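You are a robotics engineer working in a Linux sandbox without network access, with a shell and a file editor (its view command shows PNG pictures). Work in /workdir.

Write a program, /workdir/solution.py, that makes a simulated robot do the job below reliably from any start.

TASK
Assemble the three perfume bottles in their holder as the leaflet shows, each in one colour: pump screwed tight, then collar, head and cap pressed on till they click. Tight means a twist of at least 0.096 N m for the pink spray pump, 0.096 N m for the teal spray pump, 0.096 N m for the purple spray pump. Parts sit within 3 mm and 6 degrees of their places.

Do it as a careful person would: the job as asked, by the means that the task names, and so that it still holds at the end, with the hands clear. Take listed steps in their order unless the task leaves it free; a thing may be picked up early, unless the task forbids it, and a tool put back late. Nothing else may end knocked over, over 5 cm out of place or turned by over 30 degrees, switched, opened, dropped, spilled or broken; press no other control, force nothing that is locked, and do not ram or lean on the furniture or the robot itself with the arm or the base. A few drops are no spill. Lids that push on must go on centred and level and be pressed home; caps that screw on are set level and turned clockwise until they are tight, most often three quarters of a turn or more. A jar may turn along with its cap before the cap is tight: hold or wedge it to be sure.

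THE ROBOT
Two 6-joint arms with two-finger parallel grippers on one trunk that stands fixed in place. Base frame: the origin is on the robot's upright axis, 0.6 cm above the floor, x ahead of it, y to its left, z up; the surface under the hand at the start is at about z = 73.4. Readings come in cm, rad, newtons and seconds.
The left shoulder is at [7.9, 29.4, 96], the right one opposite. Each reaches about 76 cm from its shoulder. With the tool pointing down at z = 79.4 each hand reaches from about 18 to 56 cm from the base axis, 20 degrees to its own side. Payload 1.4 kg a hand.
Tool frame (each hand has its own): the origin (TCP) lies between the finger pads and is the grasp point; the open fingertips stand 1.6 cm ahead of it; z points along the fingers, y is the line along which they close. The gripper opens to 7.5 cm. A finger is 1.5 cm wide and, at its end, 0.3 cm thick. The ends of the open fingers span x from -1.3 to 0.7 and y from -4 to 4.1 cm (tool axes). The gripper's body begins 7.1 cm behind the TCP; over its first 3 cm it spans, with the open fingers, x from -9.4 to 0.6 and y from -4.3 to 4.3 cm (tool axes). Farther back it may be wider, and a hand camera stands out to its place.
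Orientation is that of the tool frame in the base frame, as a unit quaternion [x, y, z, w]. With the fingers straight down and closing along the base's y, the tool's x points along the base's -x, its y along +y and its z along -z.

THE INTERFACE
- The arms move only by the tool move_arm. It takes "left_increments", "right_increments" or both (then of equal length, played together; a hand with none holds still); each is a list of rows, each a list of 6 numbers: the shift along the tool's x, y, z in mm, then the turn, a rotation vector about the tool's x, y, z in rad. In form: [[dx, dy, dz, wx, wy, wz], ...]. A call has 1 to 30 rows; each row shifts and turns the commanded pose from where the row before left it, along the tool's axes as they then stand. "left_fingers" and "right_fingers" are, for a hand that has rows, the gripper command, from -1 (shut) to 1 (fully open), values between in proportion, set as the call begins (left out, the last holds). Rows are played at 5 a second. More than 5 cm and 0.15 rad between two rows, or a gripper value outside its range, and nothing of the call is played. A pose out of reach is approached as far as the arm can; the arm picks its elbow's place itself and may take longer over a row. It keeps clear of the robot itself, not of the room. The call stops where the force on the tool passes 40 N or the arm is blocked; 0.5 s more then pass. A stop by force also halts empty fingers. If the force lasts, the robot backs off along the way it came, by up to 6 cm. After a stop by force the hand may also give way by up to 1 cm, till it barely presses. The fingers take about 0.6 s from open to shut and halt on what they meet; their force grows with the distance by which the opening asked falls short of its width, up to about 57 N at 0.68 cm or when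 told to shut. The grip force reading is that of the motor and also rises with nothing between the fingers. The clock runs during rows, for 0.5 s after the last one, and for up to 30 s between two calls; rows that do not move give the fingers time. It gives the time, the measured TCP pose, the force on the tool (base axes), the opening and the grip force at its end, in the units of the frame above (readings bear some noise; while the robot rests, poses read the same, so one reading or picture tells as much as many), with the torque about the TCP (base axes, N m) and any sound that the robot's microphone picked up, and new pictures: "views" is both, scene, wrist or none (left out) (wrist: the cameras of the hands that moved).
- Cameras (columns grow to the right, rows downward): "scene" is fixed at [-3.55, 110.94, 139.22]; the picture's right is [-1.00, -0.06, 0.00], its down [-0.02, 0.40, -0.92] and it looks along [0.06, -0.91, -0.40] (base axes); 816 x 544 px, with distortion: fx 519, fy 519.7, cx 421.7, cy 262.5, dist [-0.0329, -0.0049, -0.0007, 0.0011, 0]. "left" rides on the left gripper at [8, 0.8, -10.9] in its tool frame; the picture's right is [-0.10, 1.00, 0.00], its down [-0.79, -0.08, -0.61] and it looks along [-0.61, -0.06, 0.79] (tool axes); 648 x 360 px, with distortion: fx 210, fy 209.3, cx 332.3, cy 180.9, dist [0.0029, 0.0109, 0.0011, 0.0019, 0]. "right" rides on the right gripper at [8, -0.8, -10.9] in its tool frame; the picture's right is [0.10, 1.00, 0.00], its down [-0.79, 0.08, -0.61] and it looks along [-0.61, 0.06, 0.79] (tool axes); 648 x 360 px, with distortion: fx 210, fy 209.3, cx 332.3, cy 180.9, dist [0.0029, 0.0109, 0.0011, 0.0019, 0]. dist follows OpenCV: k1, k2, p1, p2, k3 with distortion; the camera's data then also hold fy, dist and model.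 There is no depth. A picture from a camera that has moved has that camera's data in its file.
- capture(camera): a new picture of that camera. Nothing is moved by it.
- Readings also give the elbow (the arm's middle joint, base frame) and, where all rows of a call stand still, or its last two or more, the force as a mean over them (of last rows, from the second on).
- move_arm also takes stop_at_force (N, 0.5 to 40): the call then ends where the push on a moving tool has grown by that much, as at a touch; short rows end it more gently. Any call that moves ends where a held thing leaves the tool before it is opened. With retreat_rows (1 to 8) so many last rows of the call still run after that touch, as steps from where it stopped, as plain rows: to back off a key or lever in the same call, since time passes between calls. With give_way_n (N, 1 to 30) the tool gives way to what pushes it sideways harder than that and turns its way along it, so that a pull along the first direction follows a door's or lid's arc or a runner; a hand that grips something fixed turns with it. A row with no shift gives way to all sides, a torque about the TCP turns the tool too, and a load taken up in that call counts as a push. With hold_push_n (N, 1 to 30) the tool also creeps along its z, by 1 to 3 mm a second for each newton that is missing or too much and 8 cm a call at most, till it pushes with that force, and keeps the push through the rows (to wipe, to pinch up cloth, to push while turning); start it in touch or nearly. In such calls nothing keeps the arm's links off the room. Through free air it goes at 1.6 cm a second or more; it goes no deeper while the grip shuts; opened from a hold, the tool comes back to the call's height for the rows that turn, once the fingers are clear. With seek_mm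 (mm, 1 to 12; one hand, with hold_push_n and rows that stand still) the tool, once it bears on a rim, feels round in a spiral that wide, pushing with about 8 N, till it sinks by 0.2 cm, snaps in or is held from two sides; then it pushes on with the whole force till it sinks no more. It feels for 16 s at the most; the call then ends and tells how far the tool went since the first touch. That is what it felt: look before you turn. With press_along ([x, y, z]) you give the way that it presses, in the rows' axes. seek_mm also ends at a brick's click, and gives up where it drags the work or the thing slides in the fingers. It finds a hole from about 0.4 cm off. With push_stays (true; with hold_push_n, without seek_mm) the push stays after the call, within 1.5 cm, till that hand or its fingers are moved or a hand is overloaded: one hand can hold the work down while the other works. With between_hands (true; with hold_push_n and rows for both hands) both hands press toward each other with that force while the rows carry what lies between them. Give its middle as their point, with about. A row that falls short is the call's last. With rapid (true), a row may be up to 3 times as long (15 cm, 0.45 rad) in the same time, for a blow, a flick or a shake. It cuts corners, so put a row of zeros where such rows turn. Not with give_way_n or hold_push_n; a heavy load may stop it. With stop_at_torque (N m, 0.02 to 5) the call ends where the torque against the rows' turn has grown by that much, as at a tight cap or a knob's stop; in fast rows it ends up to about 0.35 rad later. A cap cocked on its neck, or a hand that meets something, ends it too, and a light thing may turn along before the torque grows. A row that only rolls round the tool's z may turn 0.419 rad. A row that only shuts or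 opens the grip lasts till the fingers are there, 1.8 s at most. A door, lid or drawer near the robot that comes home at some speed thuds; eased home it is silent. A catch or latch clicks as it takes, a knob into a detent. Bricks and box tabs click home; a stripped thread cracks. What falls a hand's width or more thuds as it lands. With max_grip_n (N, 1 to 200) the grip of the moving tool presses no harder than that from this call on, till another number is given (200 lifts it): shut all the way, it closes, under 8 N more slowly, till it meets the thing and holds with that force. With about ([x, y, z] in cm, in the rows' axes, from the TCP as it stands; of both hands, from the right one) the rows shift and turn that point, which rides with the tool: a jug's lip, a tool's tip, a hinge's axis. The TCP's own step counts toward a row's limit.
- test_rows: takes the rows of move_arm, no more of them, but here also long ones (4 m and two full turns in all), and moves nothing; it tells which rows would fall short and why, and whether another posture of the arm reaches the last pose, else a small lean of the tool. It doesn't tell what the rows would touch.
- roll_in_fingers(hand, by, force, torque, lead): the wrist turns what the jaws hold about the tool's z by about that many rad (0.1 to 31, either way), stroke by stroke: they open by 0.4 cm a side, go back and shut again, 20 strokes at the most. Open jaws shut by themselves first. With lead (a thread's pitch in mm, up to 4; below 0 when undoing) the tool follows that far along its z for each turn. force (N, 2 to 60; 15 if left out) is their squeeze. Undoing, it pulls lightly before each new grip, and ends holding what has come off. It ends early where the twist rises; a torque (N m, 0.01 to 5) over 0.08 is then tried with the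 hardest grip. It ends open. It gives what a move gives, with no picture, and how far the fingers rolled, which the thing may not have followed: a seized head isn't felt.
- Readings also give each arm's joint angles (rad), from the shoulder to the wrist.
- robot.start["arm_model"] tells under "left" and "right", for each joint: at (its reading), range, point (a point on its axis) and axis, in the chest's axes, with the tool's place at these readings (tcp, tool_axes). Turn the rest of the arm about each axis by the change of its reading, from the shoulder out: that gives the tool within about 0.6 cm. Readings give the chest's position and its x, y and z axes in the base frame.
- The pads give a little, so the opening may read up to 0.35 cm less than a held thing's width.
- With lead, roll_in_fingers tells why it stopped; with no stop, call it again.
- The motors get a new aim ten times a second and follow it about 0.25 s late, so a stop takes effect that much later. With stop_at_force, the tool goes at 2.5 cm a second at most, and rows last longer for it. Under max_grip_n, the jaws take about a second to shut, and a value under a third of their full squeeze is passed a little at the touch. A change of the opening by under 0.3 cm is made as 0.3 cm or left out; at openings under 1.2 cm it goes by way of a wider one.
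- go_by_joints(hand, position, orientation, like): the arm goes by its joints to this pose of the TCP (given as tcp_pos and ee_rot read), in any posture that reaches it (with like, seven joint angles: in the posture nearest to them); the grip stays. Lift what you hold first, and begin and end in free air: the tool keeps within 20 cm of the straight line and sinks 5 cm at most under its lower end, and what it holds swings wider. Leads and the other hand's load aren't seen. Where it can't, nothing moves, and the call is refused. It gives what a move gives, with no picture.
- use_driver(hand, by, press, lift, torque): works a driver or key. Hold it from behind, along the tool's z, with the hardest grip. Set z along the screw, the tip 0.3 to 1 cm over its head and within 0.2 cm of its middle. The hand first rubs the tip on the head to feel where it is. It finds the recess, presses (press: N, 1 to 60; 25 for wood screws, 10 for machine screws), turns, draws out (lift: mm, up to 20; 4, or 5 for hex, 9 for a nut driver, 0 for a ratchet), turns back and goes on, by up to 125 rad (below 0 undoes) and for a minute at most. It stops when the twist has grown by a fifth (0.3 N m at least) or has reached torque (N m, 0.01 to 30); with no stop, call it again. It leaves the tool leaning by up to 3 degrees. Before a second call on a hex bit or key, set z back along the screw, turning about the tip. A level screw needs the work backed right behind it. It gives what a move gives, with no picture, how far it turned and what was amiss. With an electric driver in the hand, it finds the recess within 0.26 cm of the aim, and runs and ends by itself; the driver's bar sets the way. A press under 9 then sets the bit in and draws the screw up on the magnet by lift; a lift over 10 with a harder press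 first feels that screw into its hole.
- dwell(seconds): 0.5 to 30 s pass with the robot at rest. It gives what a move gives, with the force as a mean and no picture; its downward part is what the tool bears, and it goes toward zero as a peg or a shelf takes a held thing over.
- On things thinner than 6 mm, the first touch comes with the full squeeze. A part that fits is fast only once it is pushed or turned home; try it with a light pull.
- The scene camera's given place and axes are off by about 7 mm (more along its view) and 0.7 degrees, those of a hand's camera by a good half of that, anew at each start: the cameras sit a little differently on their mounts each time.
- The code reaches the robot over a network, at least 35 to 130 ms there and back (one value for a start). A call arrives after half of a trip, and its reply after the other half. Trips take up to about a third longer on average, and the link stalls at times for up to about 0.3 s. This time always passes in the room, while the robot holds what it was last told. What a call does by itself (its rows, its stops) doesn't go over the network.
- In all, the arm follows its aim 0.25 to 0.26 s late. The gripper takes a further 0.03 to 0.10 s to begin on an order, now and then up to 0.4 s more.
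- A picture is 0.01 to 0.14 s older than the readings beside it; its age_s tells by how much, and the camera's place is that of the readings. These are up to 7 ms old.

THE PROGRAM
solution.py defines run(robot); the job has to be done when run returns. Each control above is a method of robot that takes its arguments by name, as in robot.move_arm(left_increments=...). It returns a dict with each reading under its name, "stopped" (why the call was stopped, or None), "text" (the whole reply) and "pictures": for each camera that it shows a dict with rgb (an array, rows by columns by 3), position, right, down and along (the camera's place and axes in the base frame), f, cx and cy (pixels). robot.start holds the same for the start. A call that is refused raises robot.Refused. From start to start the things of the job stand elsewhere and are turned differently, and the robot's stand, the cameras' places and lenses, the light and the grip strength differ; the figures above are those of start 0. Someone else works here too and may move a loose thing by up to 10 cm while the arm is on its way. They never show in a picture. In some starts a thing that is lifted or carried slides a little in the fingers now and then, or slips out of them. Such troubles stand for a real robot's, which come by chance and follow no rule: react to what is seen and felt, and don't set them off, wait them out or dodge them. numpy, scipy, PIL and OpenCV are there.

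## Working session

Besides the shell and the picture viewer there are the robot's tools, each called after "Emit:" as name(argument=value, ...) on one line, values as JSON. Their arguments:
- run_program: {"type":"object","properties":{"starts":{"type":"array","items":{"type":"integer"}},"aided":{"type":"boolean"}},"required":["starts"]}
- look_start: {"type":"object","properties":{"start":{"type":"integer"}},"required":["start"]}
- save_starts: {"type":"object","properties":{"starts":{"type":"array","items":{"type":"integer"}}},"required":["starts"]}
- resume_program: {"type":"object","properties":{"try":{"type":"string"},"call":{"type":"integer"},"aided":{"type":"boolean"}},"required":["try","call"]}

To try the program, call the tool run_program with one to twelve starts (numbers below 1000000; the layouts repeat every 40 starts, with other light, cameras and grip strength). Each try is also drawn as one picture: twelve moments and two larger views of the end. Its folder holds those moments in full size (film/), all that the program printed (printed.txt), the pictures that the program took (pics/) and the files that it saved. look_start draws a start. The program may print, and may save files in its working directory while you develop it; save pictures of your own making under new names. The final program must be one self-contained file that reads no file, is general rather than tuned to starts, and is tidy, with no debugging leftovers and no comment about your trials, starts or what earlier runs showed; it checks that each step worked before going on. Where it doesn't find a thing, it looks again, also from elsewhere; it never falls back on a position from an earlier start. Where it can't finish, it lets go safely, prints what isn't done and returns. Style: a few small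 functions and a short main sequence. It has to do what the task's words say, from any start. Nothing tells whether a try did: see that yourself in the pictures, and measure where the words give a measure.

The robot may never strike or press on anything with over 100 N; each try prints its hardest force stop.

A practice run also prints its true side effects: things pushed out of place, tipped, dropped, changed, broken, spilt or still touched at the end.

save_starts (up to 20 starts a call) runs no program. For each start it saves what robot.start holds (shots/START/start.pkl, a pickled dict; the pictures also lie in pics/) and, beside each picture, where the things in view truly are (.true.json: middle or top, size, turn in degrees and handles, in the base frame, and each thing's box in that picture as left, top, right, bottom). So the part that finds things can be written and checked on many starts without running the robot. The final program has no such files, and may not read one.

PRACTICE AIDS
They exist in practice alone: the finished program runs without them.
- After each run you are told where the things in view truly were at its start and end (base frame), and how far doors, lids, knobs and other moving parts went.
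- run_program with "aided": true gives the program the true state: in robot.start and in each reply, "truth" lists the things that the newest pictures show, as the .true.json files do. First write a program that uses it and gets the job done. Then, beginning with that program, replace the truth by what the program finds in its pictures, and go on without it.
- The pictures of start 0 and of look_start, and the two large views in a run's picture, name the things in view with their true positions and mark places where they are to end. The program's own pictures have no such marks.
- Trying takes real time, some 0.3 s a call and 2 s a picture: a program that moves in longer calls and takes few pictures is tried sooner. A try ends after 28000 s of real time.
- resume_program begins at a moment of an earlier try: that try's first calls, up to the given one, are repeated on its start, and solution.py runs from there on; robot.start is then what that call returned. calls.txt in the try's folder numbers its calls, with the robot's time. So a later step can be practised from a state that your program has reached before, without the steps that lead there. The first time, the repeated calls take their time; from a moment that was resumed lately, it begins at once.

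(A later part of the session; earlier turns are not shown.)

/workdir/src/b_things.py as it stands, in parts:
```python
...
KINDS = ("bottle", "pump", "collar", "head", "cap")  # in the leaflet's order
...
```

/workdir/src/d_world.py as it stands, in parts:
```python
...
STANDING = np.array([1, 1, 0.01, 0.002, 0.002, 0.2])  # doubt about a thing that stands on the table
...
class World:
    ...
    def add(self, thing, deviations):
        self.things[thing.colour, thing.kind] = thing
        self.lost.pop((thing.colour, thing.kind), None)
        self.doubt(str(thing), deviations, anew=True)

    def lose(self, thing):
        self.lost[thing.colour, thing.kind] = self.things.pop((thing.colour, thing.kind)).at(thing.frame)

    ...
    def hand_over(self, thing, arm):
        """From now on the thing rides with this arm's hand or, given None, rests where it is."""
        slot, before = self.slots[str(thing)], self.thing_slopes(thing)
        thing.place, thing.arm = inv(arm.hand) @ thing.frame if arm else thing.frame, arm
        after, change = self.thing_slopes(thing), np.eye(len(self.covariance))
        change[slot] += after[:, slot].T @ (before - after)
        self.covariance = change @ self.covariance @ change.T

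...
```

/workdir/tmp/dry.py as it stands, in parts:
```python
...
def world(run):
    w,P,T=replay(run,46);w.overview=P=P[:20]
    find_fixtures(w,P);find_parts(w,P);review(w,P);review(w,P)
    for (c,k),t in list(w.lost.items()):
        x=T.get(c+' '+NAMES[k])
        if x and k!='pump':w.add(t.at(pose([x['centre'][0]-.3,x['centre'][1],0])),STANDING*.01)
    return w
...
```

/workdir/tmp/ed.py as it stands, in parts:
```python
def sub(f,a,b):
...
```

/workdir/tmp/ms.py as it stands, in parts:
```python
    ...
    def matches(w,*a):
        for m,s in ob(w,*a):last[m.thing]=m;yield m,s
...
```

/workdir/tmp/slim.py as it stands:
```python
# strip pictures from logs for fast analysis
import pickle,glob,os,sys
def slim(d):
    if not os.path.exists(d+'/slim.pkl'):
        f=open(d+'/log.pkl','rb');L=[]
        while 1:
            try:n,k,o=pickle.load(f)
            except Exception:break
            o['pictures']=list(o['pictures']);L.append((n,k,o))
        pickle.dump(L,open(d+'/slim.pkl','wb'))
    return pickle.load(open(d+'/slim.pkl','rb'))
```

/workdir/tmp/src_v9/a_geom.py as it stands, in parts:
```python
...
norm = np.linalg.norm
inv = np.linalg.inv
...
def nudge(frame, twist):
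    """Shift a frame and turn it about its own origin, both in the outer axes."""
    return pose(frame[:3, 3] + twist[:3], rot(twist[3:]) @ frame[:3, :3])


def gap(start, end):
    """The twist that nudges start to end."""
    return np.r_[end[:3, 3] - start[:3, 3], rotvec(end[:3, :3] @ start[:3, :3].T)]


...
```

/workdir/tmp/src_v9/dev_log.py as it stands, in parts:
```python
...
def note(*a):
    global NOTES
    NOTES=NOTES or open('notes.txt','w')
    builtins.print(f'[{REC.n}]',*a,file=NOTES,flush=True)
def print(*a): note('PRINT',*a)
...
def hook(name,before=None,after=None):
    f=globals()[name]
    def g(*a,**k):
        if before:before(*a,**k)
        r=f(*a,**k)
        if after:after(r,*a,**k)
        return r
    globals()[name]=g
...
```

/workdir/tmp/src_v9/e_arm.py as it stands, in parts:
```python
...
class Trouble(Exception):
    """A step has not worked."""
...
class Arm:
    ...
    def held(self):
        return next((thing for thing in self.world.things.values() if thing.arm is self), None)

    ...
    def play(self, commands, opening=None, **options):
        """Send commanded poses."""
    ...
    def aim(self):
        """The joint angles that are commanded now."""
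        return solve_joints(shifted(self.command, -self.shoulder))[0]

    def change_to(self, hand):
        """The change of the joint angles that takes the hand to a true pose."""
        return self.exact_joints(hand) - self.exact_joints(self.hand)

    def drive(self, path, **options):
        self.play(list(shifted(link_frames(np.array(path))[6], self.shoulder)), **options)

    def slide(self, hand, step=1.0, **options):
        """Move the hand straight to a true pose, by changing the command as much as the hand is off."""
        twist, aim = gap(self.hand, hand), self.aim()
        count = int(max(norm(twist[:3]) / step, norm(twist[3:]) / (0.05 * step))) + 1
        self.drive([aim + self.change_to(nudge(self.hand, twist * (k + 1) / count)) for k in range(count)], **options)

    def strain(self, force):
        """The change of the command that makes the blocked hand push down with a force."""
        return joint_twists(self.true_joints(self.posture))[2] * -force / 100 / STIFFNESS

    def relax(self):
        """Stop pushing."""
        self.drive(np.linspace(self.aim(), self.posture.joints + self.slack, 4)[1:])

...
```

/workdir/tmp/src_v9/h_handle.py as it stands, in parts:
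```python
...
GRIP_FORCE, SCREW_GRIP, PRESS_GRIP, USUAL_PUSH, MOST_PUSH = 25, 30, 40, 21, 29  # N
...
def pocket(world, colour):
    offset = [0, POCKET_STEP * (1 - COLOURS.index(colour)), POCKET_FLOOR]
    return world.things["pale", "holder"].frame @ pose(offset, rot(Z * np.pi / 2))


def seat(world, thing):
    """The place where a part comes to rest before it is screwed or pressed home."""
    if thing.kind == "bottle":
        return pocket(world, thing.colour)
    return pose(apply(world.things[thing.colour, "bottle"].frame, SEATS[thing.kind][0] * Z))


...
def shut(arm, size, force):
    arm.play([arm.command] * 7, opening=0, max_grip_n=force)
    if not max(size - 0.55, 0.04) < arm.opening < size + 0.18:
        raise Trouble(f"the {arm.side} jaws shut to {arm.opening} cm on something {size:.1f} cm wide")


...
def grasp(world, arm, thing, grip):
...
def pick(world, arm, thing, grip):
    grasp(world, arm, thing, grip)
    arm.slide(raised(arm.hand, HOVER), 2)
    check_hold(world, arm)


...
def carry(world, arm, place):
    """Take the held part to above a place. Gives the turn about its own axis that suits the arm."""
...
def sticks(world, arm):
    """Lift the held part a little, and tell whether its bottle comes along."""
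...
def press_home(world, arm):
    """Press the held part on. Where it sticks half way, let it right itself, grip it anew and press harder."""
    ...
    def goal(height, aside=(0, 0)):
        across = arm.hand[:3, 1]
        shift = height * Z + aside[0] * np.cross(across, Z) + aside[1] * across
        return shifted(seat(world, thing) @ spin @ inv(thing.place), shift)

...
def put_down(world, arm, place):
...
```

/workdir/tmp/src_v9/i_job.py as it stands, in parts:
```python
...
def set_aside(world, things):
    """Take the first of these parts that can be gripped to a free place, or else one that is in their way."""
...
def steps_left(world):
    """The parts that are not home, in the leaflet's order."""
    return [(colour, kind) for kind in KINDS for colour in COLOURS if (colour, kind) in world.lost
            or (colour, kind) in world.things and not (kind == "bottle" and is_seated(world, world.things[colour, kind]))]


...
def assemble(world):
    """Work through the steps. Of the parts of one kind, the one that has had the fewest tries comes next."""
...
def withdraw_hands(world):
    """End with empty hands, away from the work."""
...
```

```bash
cd /workdir && cat src/dev_log.py tmp/mkres.py tmp/ed.py tmp/ms.py build.sh; ls tmp | head -100
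```

```text
import pickle, time, traceback, functools, builtins
np.set_printoptions(precision=2,suppress=True,linewidth=170)
NAMES={'bottle':'perfume bottle','pump':'spray pump','collar':'bottle collar','head':'spray head','cap':'bottle cap'}
class Rec:
    def __init__(s,robot):
        s._r=robot;s.start=robot.start;s.Refused=robot.Refused;s.n=0;s.f=open('log.pkl','wb');pickle.dump(('start',{},robot.start),s.f);s.truth={t['name']:t for t in robot.start.get('truth',[])}
    def __getattr__(s,name):
        if name.startswith('_'): raise AttributeError(name)
        def call(**k):
            o=getattr(s._r,name)(**k);s.n+=1;pickle.dump((name,k,o),s.f);s.f.flush()
            s.truth.update({t['name']:t for t in o.get('truth') or []})
            x={k:v for k,v in o.items() if not k.startswith(('left','right','chest','time','text','truth','pictures','head pan','stops so')) and v}
            if x or 'out of reach' in o['text']:note('  !',x,'reach' if 'out of reach' in o['text'] else '')
            return o
        return call
NOTES=None
def note(*a):
    global NOTES
    NOTES=NOTES or open('notes.txt','w')
    builtins.print(f'[{REC.n}]',*a,file=NOTES,flush=True)
def print(*a): note('PRINT',*a)
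OVER=None
_look=Arm.look
def _dev_look(self):
    global OVER
    r=_look(self);OVER=OVER or open('over.pkl','wb')
    p=self.picture;O=self.world.outlines(p);D=[]
    for o in O:
        if len(o.points):
            D.append((o.pixels.astype(np.float16),o.in_sight(o.points,O)))
            if o.thing.kind=='pump':
                q=p.project(apply(o.view,np.outer(np.arange(-4.27,2.5,.42),Z)));D.append((q,np.zeros(len(q),bool)))
    pickle.dump((REC.n,D),OVER);OVER.flush()
    low={str(k):(round(float(v),2),k.misses) for k,v in r.items() if (v<.45 and k.arm) or (k.misses>2 and k.kind in KINDS)}
    if low:note('  low',low)
    return r
Arm.look=_dev_look
_refit=World.refit
def _dev_refit(w,p,shares,things,owner,d):
    h=p.arm.hand;f=things[0].frame if things else 0
    r=_refit(w,p,shares,things,owner,d)
    if r is not shares:note('  REFIT',getattr(owner,'side',owner),np.round([np.mean([x.get(t,0) for t in things]) for x in(shares,r)],2),gap(h,p.arm.hand) if owner is p.arm else gap(f,things[0].frame))
    return r
World.refit=_dev_refit
def tru(t):
    x=REC.truth.get(t.colour+' '+NAMES[t.kind]);b=REC.truth.get(t.colour+' perfume bottle')
    if not x or not b:return ''
    if x is b: return f"T {x['centre']} tilt {x['tilt']}"
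    return f"T {np.array(x['centre'][:2])-b['centre'][:2]} top {x['foot_top_z'][1]-b['foot_top_z'][0]:.1f} yaw {x['yaw']} tilt {x['tilt']} btilt {b['tilt']}"
def save(w):
    def th(t):return {k:v for k,v in vars(t).items() if k not in('arm','prisms','rods')}|dict(arm=t.arm and t.arm.side,prisms=[vars(p) for p in t.prisms],rods=[vars(p) for p in t.rods])
    d=dict(cov=w.covariance,slots={(k.side if isinstance(k,Arm) else k):v for k,v in w.slots.items()},
      arms=[{k:(v if k not in('world','posture','robot','picture') else None) for k,v in vars(a).items()}|{'pj':a.posture.joints,'pl':a.posture.lash} for a in w.arms],
      things=[th(t) for t in w.things.values()],lost=[th(t) for t in w.lost.values()])
    pickle.dump((REC.n,d),SAVES);SAVES.flush()
def hook(name,before=None,after=None):
    f=globals()[name]
    def g(*a,**k):
        if before:before(*a,**k)
        r=f(*a,**k)
        if after:after(r,*a,**k)
        return r
    globals()[name]=g
def lean(h):return round(float(np.degrees(np.arctan2(-h[2,0],-h[2,2]))))
hook('advance',lambda w,t:(save(w),note('ADVANCE',t,t.middle,f'up {t.frame[2,2]:.2f} cpu {time.process_time():.0f}')))
hook('search',lambda w,c,k:(save(w),note('SEARCH',c,k)))
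hook('find_part',None,lambda r,w,p,t:(r[0]<.5 or REC.n>60) and note('  found',t,round(r[0],2),r[1].middle,round(r[1].frame[2,2],1)))
hook('plan_move',None,lambda r,w,t,aside=False:note('  plan',t,*((round(r[0].score,1),r[0].arm.side,'seat' if r[1] else r[0].target[:3,3],'lean',lean(t.frame@r[0].grip),'rel',lean(r[0].grip),'w',width(t,r[0].grip)) if r[0] else ['NONE'])))
hook('pick',None,lambda r,w,a,t,g:note('  picked',a.opening,a.squeeze,gap(inv(g),t.place)))
hook('lower',None,lambda r,a,g,rim,d:note('  lower',*(gap(g,a.hand)[:3]*10).round(1),tru(a.held)))
hook('wiggle',None,lambda r,a:note('  wiggle',tru(a.held)))
hook('sticks',None,lambda r,w,a:note('  sticks',r,tru(a.held)))
hook('press',None,lambda r,a,f:note('  press',r,f,a.opening,tru(a.held)))
hook('plan_strokes',None,lambda r,w,p:note('  strokes',r[0].side,len(r[1]),lean(r[1][0])))
hook('stroke',None,lambda r,a,p,path:(r or p.turned>21) and note('  stroke',r,round(p.turned,1),local(a.world.things[p.colour,'bottle'].frame,p.frame[:3,3]),tru(p)))
_run=run
def run(robot):
    global REC,SAVES
    REC=Rec(robot);SAVES=open('saves.pkl','wb')
    try:_run(REC)
    except Exception:note(traceback.format_exc())
    note('END',f'cpu {time.process_time():.0f}')
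# mkres.py RUN CALL [test.py]: build a solution that resumes with the saved model
import sys,pickle,base64,zlib,subprocess
sys.path[:0]=['/workdir/tmp','/workdir']
from slim import slim
subprocess.run('/workdir/build.sh')
from solution import *
run,call='/workdir/runs/'+sys.argv[1],int(sys.argv[2])
f=open(run+'/saves.pkl','rb')
try:
    while 1:
        n,x=pickle.load(f)
        if n<=call:d=x
except EOFError:pass
L=slim(run);rd=lambda o,s:pose(o[s+'_tcp_pos'],Rotation.from_quat(o[s+'_ee_rot']).as_matrix())
C={s:rd(L[0][2],s) for s in('left','right')};T={}
for _,k,o in L[1:call+1]:
    s='left' if 'left_increments' in k else 'right';T.update({t['name']:t for t in o.get('truth') or []})
    for r in k[s+'_increments']:C[s]=C[s]@nudge(pose(),np.array(r)/[10,10,10,1,1,1])
    if o['stopped'] or 'out of reach' in o['text']:C[s]=rd(o,s)
for a in d['arms']:a['reply']=None;a['command']=C[a['side']]
d['side']=s;d['truth']=T
open('/workdir/tmp/dev_res.py','w').write(f'''
import base64,zlib
D=pickle.loads(zlib.decompress(base64.b64decode({base64.b64encode(zlib.compress(pickle.dumps(d)))!r})))
def restore(robot):
    w=World.__new__(World);w.covariance=D['cov'];w.overview=[];w.arms=[];robot.truth=D['truth']|robot.truth
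    for x in D['arms']:
        a=Arm.__new__(Arm);vars(a).update(x);a.robot=robot;a.world=w;a.posture=Posture(x['pj'],x['pl']);w.arms.append(a)
    A={{a.side:a for a in w.arms}};w.slots={{A.get(k,k):v for k,v in D['slots'].items()}}
    def pr(v):p=Prism.__new__(Prism);vars(p).update(v);return p
    def th(x):t=Thing(x['kind'],x['colour']);vars(t).update(x);t.arm=A.get(x['arm']);t.prisms=list(map(pr,x['prisms']));t.rods=list(map(pr,x['rods']));return t
    w.things,w.lost=({{(x['colour'],x['kind']):th(x) for x in D[k]}} for k in('things','lost'))
    for a in w.arms:a.read(robot.start);a.clicks=0
    return w,A[D['side']]
_votes=votes
def votes(pictures,points,colour):return _votes(pictures,points,colour) if pictures else np.ones(points.shape[:-1])
def _run(robot):test(*restore(robot))
def test(w,arm):
    fetch_early(w) if not any(is_seated(w,t) for t in w.things.values() if t.kind=='bottle') else 0
    assemble(w);withdraw_hands(w);print(steps_left(w))
'''+(open(sys.argv[3]).read() if sys.argv[3:] else ''))
subprocess.run(['/workdir/build.sh','src/dev_log.py','tmp/dev_res.py'])
def sub(f,a,b):
    f='/workdir/src/'+{'a':'a_geom','b':'b_things','c':'c_vision','d':'d_world','e':'e_arm','f':'f_find','g':'g_plan','h':'h_handle','i':'i_job','v':'dev_log'}[f]+'.py'
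    s=open(f).read()
    if isinstance(a,tuple):
        assert s.count(a[0])==1,(a[0],s.count(a[0]));i=s.index(a[0]);j=s.index(a[1],i+1) if a[1] else len(s);s=s[:i]+b+s[j:]
    else:
        assert s.count(a)==1,(f,a,s.count(a));s=s.replace(a,b)
    open(f,'w').write(s)
# how often would the "bottle is there" check fire in good runs?
import sys,glob,os,multiprocessing;from rr import *
def one(run):
    S=module(run);R=Rob(run);out=[];S.print=lambda *a:0;ch=S.check_hold;ob=S.World.matches;last={}
    def matches(w,*a):
        for m,s in ob(w,*a):last[m.thing]=m;yield m,s
    S.World.matches=matches
    def check_hold(w,a):
        last.clear();r=ch(w,a);fn=sys._getframe(1).f_code.co_name;b=w.things.get((a.held.colour,'bottle'))
        if a.held.kind!='bottle' and (fn=='insert' or fn=='carry' and sys._getframe(2).f_code.co_name=='advance'):
            m=last.get(b);out.append((fn=='insert',b.misses,*((m.plain,m.filled,m.share) if m else (-1,-1,-1)),R.n))
        return r
    S.check_hold=check_hold;go(S,R);return run,np.array(out,float)
if __name__=='__main__':
    for r,o in multiprocessing.Pool(2,maxtasksperchild=1).imap(one,sorted(os.path.basename(d) for a in sys.argv[1:] for d in glob.glob('/workdir/runs/'+a))):
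        print(r,'misses',o[o[:,1]>0,-1],*[f"| n {len(x)} plain {np.mean(x[:,2]>0):.2f} filled {x[:,3].min():.2f} share {x[:,4].min():.2f}" for x in (o[o[:,0]==0],o[o[:,0]==1])],flush=True)
#!/bin/bash
cd /workdir; cat src/[a-m]_*.py "$@" > solution.py; python3 -m py_compile solution.py
B.npy
B2.pkl
a.png
a1.png
b.png
b29.pkl
b30.pkl
ba.py
ba2.py
ba3.py
base0.py
bias.py
bias2.py
blk.py
bm.py
bt2.py
btilt.py
c.png
catch.py
chk.py
chk2.py
col.py
cov.py
dev_map.py
dev_res.py
dims.py
dry.py
dry_a.txt
dry_b.txt
e1.py
e2.py
e3.py
e4.py
ed.py
far.py
far2.py
far3.py
fing.py
fing2.py
fitm.py
fitn.py
fito.py
fm.py
fr.py
free.py
gl.py
hf.py
hg.py
hg.txt
kf.py
kin.py
last.py
last2.py
last3.py
lg.py
lock.py
mkres.py
mkw.py
mont.py
ms.py
ms.txt
msk.py
names.py
p.png
plot.py
pnp0.py
poses26.pkl
poses29.pkl
pstat.py
px.py
q1.py
q10.py
q11.py
q2.py
q3.py
q4.py
q5.py
q6.py
q7.py
q8.py
q9.py
r1.txt
r2.txt
refits.py
relock.py
rp.py
rr.py
s.png
s1.pkl
s2.pkl
seek.py
share2.py
shares.py
show.py
slides.py
slim.py
slips.py
sol_025_plain.py
src_v1
src_v2
```

```bash
cd /workdir && grep -n "def let_rest" -A16 src/f_find.py; grep -n "pick(" src/*.py; cp -r src tmp/src_v10; cd tmp && python3 - <<'E'
from ed import sub
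sub('h','''def track(world, arm, thing, deviations):''','''def is_perched(world, thing):
    """Whether a part that has to be pressed on sits on its bottle already."""
    return (thing.kind in KINDS[2:] and (thing.colour, "bottle") in world.things
            and norm(gap(thing.frame, seat(world, thing))[:3]) < 1)


def track(world, arm, thing, deviations):''')
sub('h','''    thing.handled, thing.turned = True, 0
    shut(''','''    thing.handled, thing.turned = True, 0
    arm.slack = arm.aim() - arm.posture.joints
    shut(''')
sub('h','''def pick(world, arm, thing, grip):
    grasp(world, arm, thing, grip)
    arm.slide(''','''def lift(world, arm):
    arm.slide(''')
sub('h','''def insert(world, arm, spin):''','''def check_seat(world, arm):
    """Make sure, by the last picture, that the held part's bottle is still in its pocket."""
    for match, _ in world.matches(arm.picture, world.covariance, 0, 2):
        if match.thing is world.things[arm.held.colour, "bottle"] and not match.thing.arm and match.filled < 0.25:
            world.lose(match.thing)
            raise Trouble(f"the {match.thing} isn't in its pocket")


def insert(world, arm, spin):''')
sub('h','''    arm.slide(goal(5.8 if thing.kind == "pump" else 3.8), 2)''','''    check_seat(world, arm)
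    arm.slide(goal(5.8 if thing.kind == "pump" else 3.8), 2)''')
sub('i','''            pick(world, move.arm, thing, move.grip)
            return put_down''','''            grasp(world, move.arm, thing, move.grip)
            lift(world, move.arm)
            return put_down''')
sub('i','''    pick(world, move.arm, thing, move.grip)
    if not to_seat:
        return put_down(world, move.arm, move.target)
    insert(world, move.arm, carry(world, move.arm, seat(world, thing)))
''','''    grasp(world, move.arm, thing, move.grip)
    if not (is_perched(world, thing) and press_home(world, move.arm)):
        lift(world, move.arm)
        if not to_seat:
            return put_down(world, move.arm, move.target)
        insert(world, move.arm, carry(world, move.arm, seat(world, thing)))
''')
sub('i','''        world.lose(thing)
    if not arm.held:''','''        world.lose(thing)
    elif thing and is_perched(world, thing) and sticks(world, arm):
        world.hand_over(thing, None)
    if not arm.held:''')
sub('v',"hook('pick',None,lambda r,w,a,t,g:note('  picked',a.opening,a.squeeze,gap(inv(g),t.place)))","hook('lift',None,lambda r,w,a:note('  picked',a.opening,a.squeeze))")
E
sed -n '/^\[894\]/,/^\[1300\]/p' ../runs/037_start100/notes.txt | cut -c1-170 | head -70
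```

```text
270:def let_rest(world, thing):
271-    """Where a part is seen close to a way of resting on the table, take it to rest just so."""
272-    alone = world.clearance(as_balls(apply(thing.frame, thing.skin)), [thing], table=False) > 0.8
273-    for rest in thing.rests():
274-        up = thing.frame[:3, :3] @ rest[2, :3]
275-        if thing.kind == "bottle" and abs(rest[2, 2]) < 0.9:
276-            up *= np.sign(up[2])
277-        elif abs(rest[2, 2]) < 0.9:
278-            axis = thing.frame[:3, 2]
279-            up = rest[2, 2] * axis + norm(rest[2, :2]) * unit(Z - axis[2] * axis)
280-        if up[2] > (0.9 if alone else 0.975) and abs(thing.frame[2, 3] - rest[2, 3]) < (1 if alone else 0.35):
281-            frame = nudge(thing.frame, np.r_[0, 0, rest[2, 3] - thing.frame[2, 3], np.cross(up, Z)])
282-            world.constrain(thing, frame, [9, 9, 0.03, 0.003, 0.003, 9])
src/h_handle.py:111:def pick(world, arm, thing, grip):
src/i_job.py:59:            pick(world, move.arm, thing, move.grip)
src/i_job.py:75:    pick(world, move.arm, thing, move.grip)
[894] ADVANCE pink collar [ 27.02 -18.58   0.84] up 1.00 cpu 93
[894]   plan pink collar 6.9 right seat lean 6 rel 6 w 2.8
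[911]   picked 2.59 21.8 [ 0.    0.03 -0.05  0.    0.   -0.  ]
[952]   lower 0.5 -0.4 -0.0 
[954]   ! {'heard': 'snap'} 
[955]   press True 21 2.59 
[961] ADVANCE teal collar [ 27.47 -25.95   0.81] up 1.00 cpu 97
[961]   plan teal collar 5.9 right seat lean 0 rel 0 w 2.8
[976]   picked 2.59 20.8 [ 0.04  0.02  0.    0.   -0.   -0.  ]
[1010]   lower 0.8 0.2 5.4 
[1011]   wiggle 
[1015]   ! {'heard': 'snap'} 
[1016]   press True 21 2.55 
[1022] ADVANCE purple collar [ 34.82 -41.33   0.83] up 1.00 cpu 101
[1022]   plan purple collar 6.9 right seat lean 0 rel 0 w 2.8
[1037]   picked 2.55 21.3 [-0.01  0.02  0.04  0.    0.   -0.01]
[1074]   lower 0.0 0.3 0.2 
[1077]   ! {'heard': 'snap'} 
[1078]   press True 21 2.55 
[1084] ADVANCE pink head [ 24.85 -36.26   0.65] up 1.00 cpu 104
[1084]   plan pink head 5.5 right seat lean -6 rel -6 w 1.36
[1099]   picked 1.29 23.9 [ 0.02  0.01 -0.04  0.    0.    0.01]
[1123]   lower 0.2 -0.0 1.0 
[1129]   ! {'heard': 'snap'} 
[1130]   press True 21 1.29 
[1136] ADVANCE teal head [ 46.22 -42.27   0.63] up 1.00 cpu 107
[1136]   plan teal head 6.7 right seat lean 24 rel 24 w 1.36
[1151]   picked 1.29 22.9 [-0.06  0.01  0.01 -0.    0.   -0.  ]
[1171]   lower 1.0 0.1 0.8 
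[1178]   ! {'heard': 'snap'} 
[1179]   press True 21 1.29 
[1185] ADVANCE purple head [ 26.07 -12.96   0.61] up 1.00 cpu 109
[1185]   plan purple head 6.9 right seat lean 0 rel 0 w 1.36
[1200]   picked 1.29 25.0 [-0.01  0.01  0.04  0.   -0.    0.  ]
[1219]   lower 0.0 0.2 -0.0 
[1225]   ! {'heard': 'snap'} 
[1226]   press True 21 1.29 
[1232] ADVANCE pink cap [49.16 16.03  1.78] up 1.00 cpu 113
[1232]   plan pink cap 6.8 left seat lean 18 rel 18 w 3.28
[1250]   picked 3.18 21.5 [-0.01 -0.01 -0.07  0.    0.    0.01]
[1286]   lower -0.1 -0.6 -1.1 
[1292]   ! {'heard': 'snap'} 
[1293]   press True 21 3.18 
[1299] ADVANCE teal cap [18.74  2.69  1.78] up 1.00 cpu 116
[1299]   plan teal cap 6.1 right seat lean -30 rel -30 w 3.28
[1316]   picked 3.15 20.3 [ 0.06  0.01 -0.36  0.01  0.    0.  ]
[1347]   lower 0.8 0.1 -0.6 
[1351]   ! {'heard': 'snap'} 
[1352]   press True 21 3.15 
[1358] ADVANCE purple cap [47.08  5.42  1.77] up 1.00 cpu 119
[1358]   plan purple cap 6.7 right seat lean 24 rel 24 w 3.28
[1373]   picked 3.22 22.1 [-0.3   0.03 -0.25  0.    0.   -0.  ]
[1398]   lower 0.5 0.1 -0.8 
[1403]   ! {'heard': 'snap'} 
[1404]   press True 21 3.18 
[1415] PRINT All three bottles are assembled.
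[1415] END cpu 122
```

```bash
cd /workdir/tmp && cat > t_press.py <<'E'

_press=press;SEEN=set()
def press(arm,force):
    t=arm.held
    if str(t) in SEEN:return _press(arm,force)
    SEEN.add(str(t));goal=arm.hand
    arm.play([arm.command] * 2, opening=0, max_grip_n=PRESS_GRIP)
    for _ in range({'head':4,'cap':3,'collar':1}[t.kind]):
        if arm.clicks:break
        straighten = arm.change_to(nudge(arm.hand, gap(arm.hand, goal) * [0.5, 0.5, 0, 0.5, 0.5, 0.5]))
        arm.drive([arm.aim() + straighten + arm.strain(3)] * 2)
    arm.relax()
    raise Trouble('FAKED')
hook('is_perched',None,lambda r,w,t:r and note('  perched',t,gap(seat(w,t),t.frame)))
E
export OMP_NUM_THREADS=1; python3 mkres.py 037_start100 961 t_press.py
```

```text
(no output)
```

Emit:
resume_program(try="037_start100", call=961)

```text
start 100: the program ran to its end; ended at 2253 s after 883 calls; force stops 0; side effects: none; picture: runs/040_start100/film.png
truly, at the start (base frame, cm): pink perfume bottle middle [36.5, 3.7, 77.0], turned -37.0 degrees; teal perfume bottle middle [24.9, 10.7, 77.0], turned 159.0 degrees; purple perfume bottle middle [47.0, -25.1, 77.0], turned 25.0 degrees; pink spray pump middle [21.8, -2.6, 75.0], turned 171.0 degrees; pink bottle collar middle [27.2, -18.6, 74.8], turned 163.0 degrees; pink spray head middle [25.1, -36.2, 74.6], turned -71.0 degrees; pink bottle cap middle [49.1, 16.1, 75.7], turned -14.0 degrees; teal spray pump middle [18.3, -22.5, 74.9], turned -168.0 degrees; teal bottle collar middle [27.7, -25.9, 74.8], turned -161.0 degrees; teal spray head middle [46.6, -42.2, 74.6], turned 8.0 degrees; teal bottle cap middle [18.8, 2.6, 75.7], turned -121.0 degrees; purple spray pump middle [41.6, -16.0, 75.0], turned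 -117.0 degrees; purple bottle collar middle [35.1, -41.3, 74.8], turned -68.0 degrees; purple spray head middle [26.2, -13.0, 74.6], turned -97.0 degrees; purple bottle cap middle [47.1, 5.5, 75.7], turned -142.0 degrees; pink gift box lid flap middle [39.3, 28.5, 74.1], turned to 0.0 degrees (shut 90.0, open 0.0)
truly, at the end (base frame, cm): pink perfume bottle middle [36.6, -7.4, 77.6], turned -99.0 degrees; teal perfume bottle middle [35.4, -15.8, 77.6], turned 81.0 degrees; purple perfume bottle middle [34.0, -24.3, 77.6], turned 80.0 degrees; pink bottle collar middle [36.6, -7.4, 80.6], turned 129.0 degrees; pink bottle cap middle [36.6, -7.4, 81.8], turned -43.0 degrees; teal spray pump middle [35.4, -15.8, 78.8], turned -155.0 degrees; teal bottle collar middle [35.4, -15.8, 80.6], turned 169.0 degrees; teal spray head middle [35.4, -15.8, 82.2], turned 56.0 degrees; teal bottle cap middle [35.4, -15.8, 81.8], turned 25.0 degrees; purple spray pump middle [34.0, -24.3, 78.8], turned 145.0 degrees; purple bottle collar middle [34.0, -24.3, 80.6], turned 38.0 degrees; purple spray head middle [34.0, -24.3, 82.2], turned -142.0 degrees; purple bottle cap middle [34.0, -24.3, 81.8], turned -165.0 degrees; pink gift box right lid wing middle [30.9, 38.0, 74.1], turned to 0.0 degrees (shut 90.0, open 0.0); pink gift box right back ear middle [31.2, 47.5, 74.1], turned to 0.0 degrees (shut 90.0, open 0.0); pink gift box lid middle [40.6, 36.8, 74.1], turned to -0.0 degrees (shut 90.0, open 0.0)
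truly, parts that move: pink gift box lid flap turns from 90 (shut) to 0 (open) degrees: 0 at the start, 0 to 0 on the way, 0 at the end; pink gift box right lid wing turns from 90 (shut) to 0 (open) degrees: 0 at the start, 0 to 0 on the way, 0 at the end; pink gift box right back ear turns from 90 (shut) to 0 (open) degrees: 0 at the start, 0 to 0 on the way, 0 at the end; pink gift box lid turns from 90 (shut) to 0 (open) degrees: -0 at the start, -0 to -0 on the way, -0 at the end; pink gift box left lid wing turns from 90 (shut) to 0 (open) degrees: 0 at the start, 0 to 0 on the way, 0 at the end; pink gift box back wall turns from 90 (shut) to 0 (open) degrees: -0 at the start, -0 to -0 on the way, -0 at the end
```

```bash
cd /workdir && cut -c1-160 runs/040_start100/notes.txt; ls runs | tail -3
```

```text
[0] ADVANCE teal collar [ 27.47 -25.95   0.81] up 1.00 cpu 1
[0]   plan teal collar 5.9 right seat lean 0 rel 0 w 2.8
[15]   picked 2.59 20.7
[46]   lower 1.1 -0.1 5.8 
[47]   wiggle 
[50] PRINT Trying again, since FAKED.
[50]   perched teal collar [-0.   -0.09  0.04 -0.01  0.   -1.75]
[53]   sticks False 
[76]   lower -0.0 0.3 -1.3 
[83] ADVANCE teal collar [34.51  4.48  0.8 ] up 1.00 cpu 5
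[83]   plan teal collar 6.7 left seat lean 24 rel 24 w 2.8
[99]   picked 2.55 22.4
[136]   lower 1.3 -0.4 -0.6 
[140]   ! {'heard': 'snap'} 
[141]   press True 21 2.55 
[147] ADVANCE purple collar [ 34.79 -41.29   0.83] up 1.00 cpu 8
[147]   plan purple collar 6.9 right seat lean 0 rel 0 w 2.8
[164]   picked 2.55 21.2
[194]   lower 0.3 0.1 0.2 
[197] PRINT Trying again, since FAKED.
[197]   perched purple collar [ 0.07  0.01  0.07 -0.   -0.    1.22]
[201]   sticks False 
[226]   lower 0.3 0.4 -1.3 
[233] ADVANCE purple collar [34.52  4.68  0.8 ] up 1.00 cpu 11
[233]   plan purple collar 6.4 right seat lean 0 rel 0 w 2.8
[253]   picked 2.59 21.5
[292]   lower 0.4 0.0 -0.8 
[295]   ! {'heard': 'snap'} 
[296]   press True 21 2.55 
[302] ADVANCE pink head [ 24.85 -36.23   0.65] up 1.00 cpu 14
[302]   plan pink head 5.5 right seat lean -6 rel -6 w 1.36
[319]   picked 1.33 20.7
[348]   lower 0.4 0.3 0.9 
[354] PRINT Trying again, since FAKED.
[354]   perched pink head [ 0.04 -0.03 -0.12  0.01 -0.01 -1.74]
[374]   lower 0.1 -0.4 0.3 
[375]   sticks True 
[377] ADVANCE pink head [36.66 -7.56  8.62] up 1.00 cpu 17
[377]   plan pink head 6.8 left seat lean 19 rel 18 w 1.36
[392]   perched pink head [-0.03  0.1  -0.18  0.01 -0.02 -1.75]
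[399]   ! {'heard': 'snap'} 
[400]   press True 21 1.29 
[406] ADVANCE teal head [ 46.25 -42.23   0.63] up 1.00 cpu 20
[406]   plan teal head 6.7 right seat lean 24 rel 24 w 1.36
[424]   picked 1.29 23.7
[448]   lower 1.0 0.2 0.5 
[454] PRINT Trying again, since FAKED.
[454]   perched teal head [ 0.1   0.01  0.04 -0.   -0.01  1.04]
[480]   lower 1.0 0.6 0.0 
[481]   sticks True 
[483] ADVANCE teal head [ 35.41 -15.8    8.8 ] up 1.00 cpu 22
[483]   plan teal head 6.5 left seat lean 30 rel 30 w 1.36
[502]   perched teal head [ 0.12  0.11  0.05  0.   -0.02  1.04]
[509]   ! {'heard': 'snap'} 
[510]   press True 21 1.29 
[516] ADVANCE purple head [ 26.06 -12.94   0.61] up 1.00 cpu 25
[516]   plan purple head 6.9 right seat lean 0 rel 0 w 1.36
[532]   picked 1.29 24.1
[555]   lower 0.3 0.2 -0.1 
[561] PRINT Trying again, since FAKED.
[561]   perched purple head [-0.01 -0.06 -0.22  0.   -0.   -0.52]
[579]   lower 0.4 -0.0 -0.4 
[580]   sticks True 
[582] ADVANCE purple head [ 33.86 -24.31   8.49] up 1.00 cpu 28
[582]   plan purple head 6.3 right seat lean 0 rel 0 w 1.36
[597]   perched purple head [-0.01  0.03 -0.22 -0.    0.01 -0.52]
[604]   ! {'heard': 'snap'} 
[605]   press True 21 1.29 
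[611] ADVANCE pink cap [49.12 16.08  1.78] up 1.00 cpu 30
[611]   plan pink cap 6.8 left seat lean 18 rel 18 w 3.28
[626]   picked 3.18 22.9
[663]   lower -0.1 -0.7 -0.7 
[668] PRINT Trying again, since FAKED.
[668]   perched pink cap [ 0.01 -0.07 -0.01  0.   -0.   -0.52]
[673]   sticks False 
[697]   lower -0.3 0.1 -1.9 
[704] ADVANCE pink cap [34.48  4.53  1.74] up 1.00 cpu 33
[704]   plan pink cap 7.0 right seat lean 6 rel 6 w 3.28
[726]   picked 3.18 22.6
[762]   lower 0.6 0.1 -1.0 
[767]   ! {'heard': 'snap'} 
[768]   press True 21 3.18 
[774] ADVANCE teal cap [18.71  2.71  1.78] up 1.00 cpu 37
[774]   plan teal cap 6.1 right seat lean -30 rel -30 w 3.28
[791]   picked 3.15 21.4
[823]   lower 1.4 -0.4 -0.5 
[826]   ! {'heard': 'snap'} 
[827] PRINT Trying again, since FAKED.
[829] ADVANCE purple cap [47.04  5.45  1.77] up 1.00 cpu 39
[829]   plan purple cap 6.7 right seat lean 24 rel 24 w 3.28
[844]   picked 3.22 22.3
[871]   lower 0.1 -0.2 -0.0 
[875]   ! {'heard': 'snap'} 
[876] PRINT Trying again, since FAKED.
[883] PRINT []
[883] END cpu 41
038_start899174
038_start93351
040_start100
```

```bash
cd /workdir/tmp && cat > t_gone.py <<'E'

def test(w,arm):
    b=w.things['pink','bottle'];f=b.frame
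    set_aside(w,[b])
    b.place=f;w.add(b,0.02*STANDING);note('FAKED back')
    assemble(w);withdraw_hands(w);print(steps_left(w))
E
export OMP_NUM_THREADS=1; python3 mkres.py 037_start100 1084 t_gone.py
```

```text
(no output)
```

Emit:
resume_program(try="037_start100", call=1084)

```text
start 100: the program ran to its end; ended at 2033 s after 532 calls; force stops 0; side effects: none; picture: runs/041_start100/film.png
truly, at the start (base frame, cm): pink perfume bottle middle [36.5, 3.7, 77.0], turned -37.0 degrees; teal perfume bottle middle [24.9, 10.7, 77.0], turned 159.0 degrees; purple perfume bottle middle [47.0, -25.1, 77.0], turned 25.0 degrees; pink spray pump middle [21.8, -2.6, 75.0], turned 171.0 degrees; pink bottle collar middle [27.2, -18.6, 74.8], turned 163.0 degrees; pink spray head middle [25.1, -36.2, 74.6], turned -71.0 degrees; pink bottle cap middle [49.1, 16.1, 75.7], turned -14.0 degrees; teal spray pump middle [18.3, -22.5, 74.9], turned -168.0 degrees; teal bottle collar middle [27.7, -25.9, 74.8], turned -161.0 degrees; teal spray head middle [46.6, -42.2, 74.6], turned 8.0 degrees; teal bottle cap middle [18.8, 2.6, 75.7], turned -121.0 degrees; purple spray pump middle [41.6, -16.0, 75.0], turned -117.0 degrees; purple bottle collar middle [35.1, -41.3, 74.8], turned -68.0 degrees; purple spray head middle [26.2, -13.0, 74.6], turned -97.0 degrees; purple bottle cap middle [47.1, 5.5, 75.7], turned -142.0 degrees; pink gift box lid flap middle [39.3, 28.5, 74.1], turned to 0.0 degrees (shut 90.0, open 0.0)
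truly, at the end (base frame, cm): pink perfume bottle middle [36.6, -7.5, 77.6], turned 81.0 degrees; teal perfume bottle middle [35.3, -15.9, 77.6], turned 81.0 degrees; purple perfume bottle middle [34.0, -24.3, 77.6], turned 80.0 degrees; pink bottle collar middle [36.6, -7.5, 80.6], turned -51.0 degrees; pink bottle cap middle [36.6, -7.5, 81.8], turned -42.0 degrees; teal spray pump middle [35.3, -15.9, 78.8], turned -155.0 degrees; teal bottle collar middle [35.3, -15.9, 80.6], turned 99.0 degrees; teal spray head middle [35.3, -15.9, 82.2], turned 56.0 degrees; teal bottle cap middle [35.3, -15.9, 81.8], turned 24.0 degrees; purple spray pump middle [34.0, -24.3, 78.8], turned 145.0 degrees; purple bottle collar middle [34.0, -24.3, 80.6], turned -1.0 degrees; purple spray head middle [34.0, -24.3, 82.3], turned -143.0 degrees; purple bottle cap middle [34.0, -24.3, 81.8], turned -166.0 degrees; pink gift box right lid wing middle [30.9, 38.0, 74.1], turned to 0.0 degrees (shut 90.0, open 0.0); pink gift box right back ear middle [31.2, 47.5, 74.1], turned to 0.0 degrees (shut 90.0, open 0.0); pink gift box lid middle [40.6, 36.8, 74.1], turned to -0.0 degrees (shut 90.0, open 0.0)
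truly, parts that move: pink gift box lid flap turns from 90 (shut) to 0 (open) degrees: 0 at the start, 0 to 0 on the way, 0 at the end; pink gift box right lid wing turns from 90 (shut) to 0 (open) degrees: 0 at the start, 0 to 0 on the way, 0 at the end; pink gift box right back ear turns from 90 (shut) to 0 (open) degrees: 0 at the start, 0 to 0 on the way, 0 at the end; pink gift box lid turns from 90 (shut) to 0 (open) degrees: -0 at the start, -0 to -0 on the way, -0 at the end; pink gift box back wall turns from 90 (shut) to 0 (open) degrees: -0 at the start, -0 to -0 on the way, -0 at the end; pink gift box right side turns from 90 (shut) to 0 (open) degrees: -0 at the start, -0 to -0 on the way, -0 at the end
```

```bash
cd /workdir && d=$(ls -td runs/* | head -1); echo $d; cut -c1-160 $d/notes.txt
```

```text
runs/041_start100
[0]   plan pink bottle 6.9 right [25.29 -2.12  0.06] lean 0 rel 0 w 4.16
[18]   picked 4.17 22.4
[43]   lower 0.7 0.9 -0.9 
[50] FAKED back
[50] ADVANCE pink head [ 24.89 -36.26   0.65] up 1.00 cpu 11
[50]   plan pink head 5.4 right seat lean -12 rel -12 w 1.36
[65]   picked 1.29 21.6
[68] PRINT Trying again, since the pink bottle isn't in its pocket.
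[97]   lower 0.1 -0.1 -0.4 
[104] SEARCH pink bottle
[109]   found pink bottle 0.65 [25.32 -2.04  3.43] 1.0
[109] ADVANCE pink bottle [25.25 -2.07  3.42] up 1.00 cpu 15
[109]   plan pink bottle 6.3 left seat lean 24 rel 24 w 4.16
[124]   picked 4.17 21.9
[168]   lower 1.0 0.1 -0.8 
[175] ADVANCE pink head [34.44  4.54  0.61] up 1.00 cpu 18
[175]   plan pink head 6.9 right seat lean 6 rel 6 w 1.36
[191]   picked 1.29 22.5
[219]   lower 0.1 0.1 0.8 
[225]   ! {'heard': 'snap'} 
[226]   press True 21 1.29 
[232] ADVANCE teal head [ 46.3  -42.25   0.63] up 1.00 cpu 21
[232]   plan teal head 6.7 right seat lean 24 rel 24 w 1.36
[248]   picked 1.29 24.4
[286]   lower 1.0 0.5 0.4 
[293]   ! {'heard': 'snap'} 
[294]   press True 21 1.29 
[300] ADVANCE purple head [ 26.09 -12.98   0.61] up 1.00 cpu 24
[300]   plan purple head 6.9 right seat lean 0 rel 0 w 1.36
[318]   picked 1.29 24.5
[339]   lower -0.3 -0.3 -0.1 
[344]   ! {'heard': 'snap'} 
[345]   press True 21 1.29 
[351] ADVANCE pink cap [49.14 16.05  1.78] up 1.00 cpu 28
[351]   plan pink cap 6.8 left seat lean 18 rel 18 w 3.28
[370]   picked 3.18 21.4
[400]   lower 0.1 -0.5 -0.9 
[406]   ! {'heard': 'snap'} 
[407]   press True 21 3.18 
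[413] ADVANCE teal cap [18.74  2.68  1.78] up 1.00 cpu 31
[413]   plan teal cap 6.0 right seat lean -30 rel -30 w 3.28
[429]   picked 3.15 22.6
[458]   lower 1.2 0.2 -0.3 
[462]   ! {'heard': 'snap'} 
[463]   press True 21 3.15 
[469] ADVANCE purple cap [47.07  5.43  1.78] up 1.00 cpu 34
[469]   plan purple cap 6.7 right seat lean 24 rel 24 w 3.28
[489]   picked 3.22 22.4
[515]   lower 0.1 -1.0 -0.5 
[520]   ! {'heard': 'snap'} 
[521]   press True 21 3.18 
[532] PRINT []
[532] END cpu 37
```

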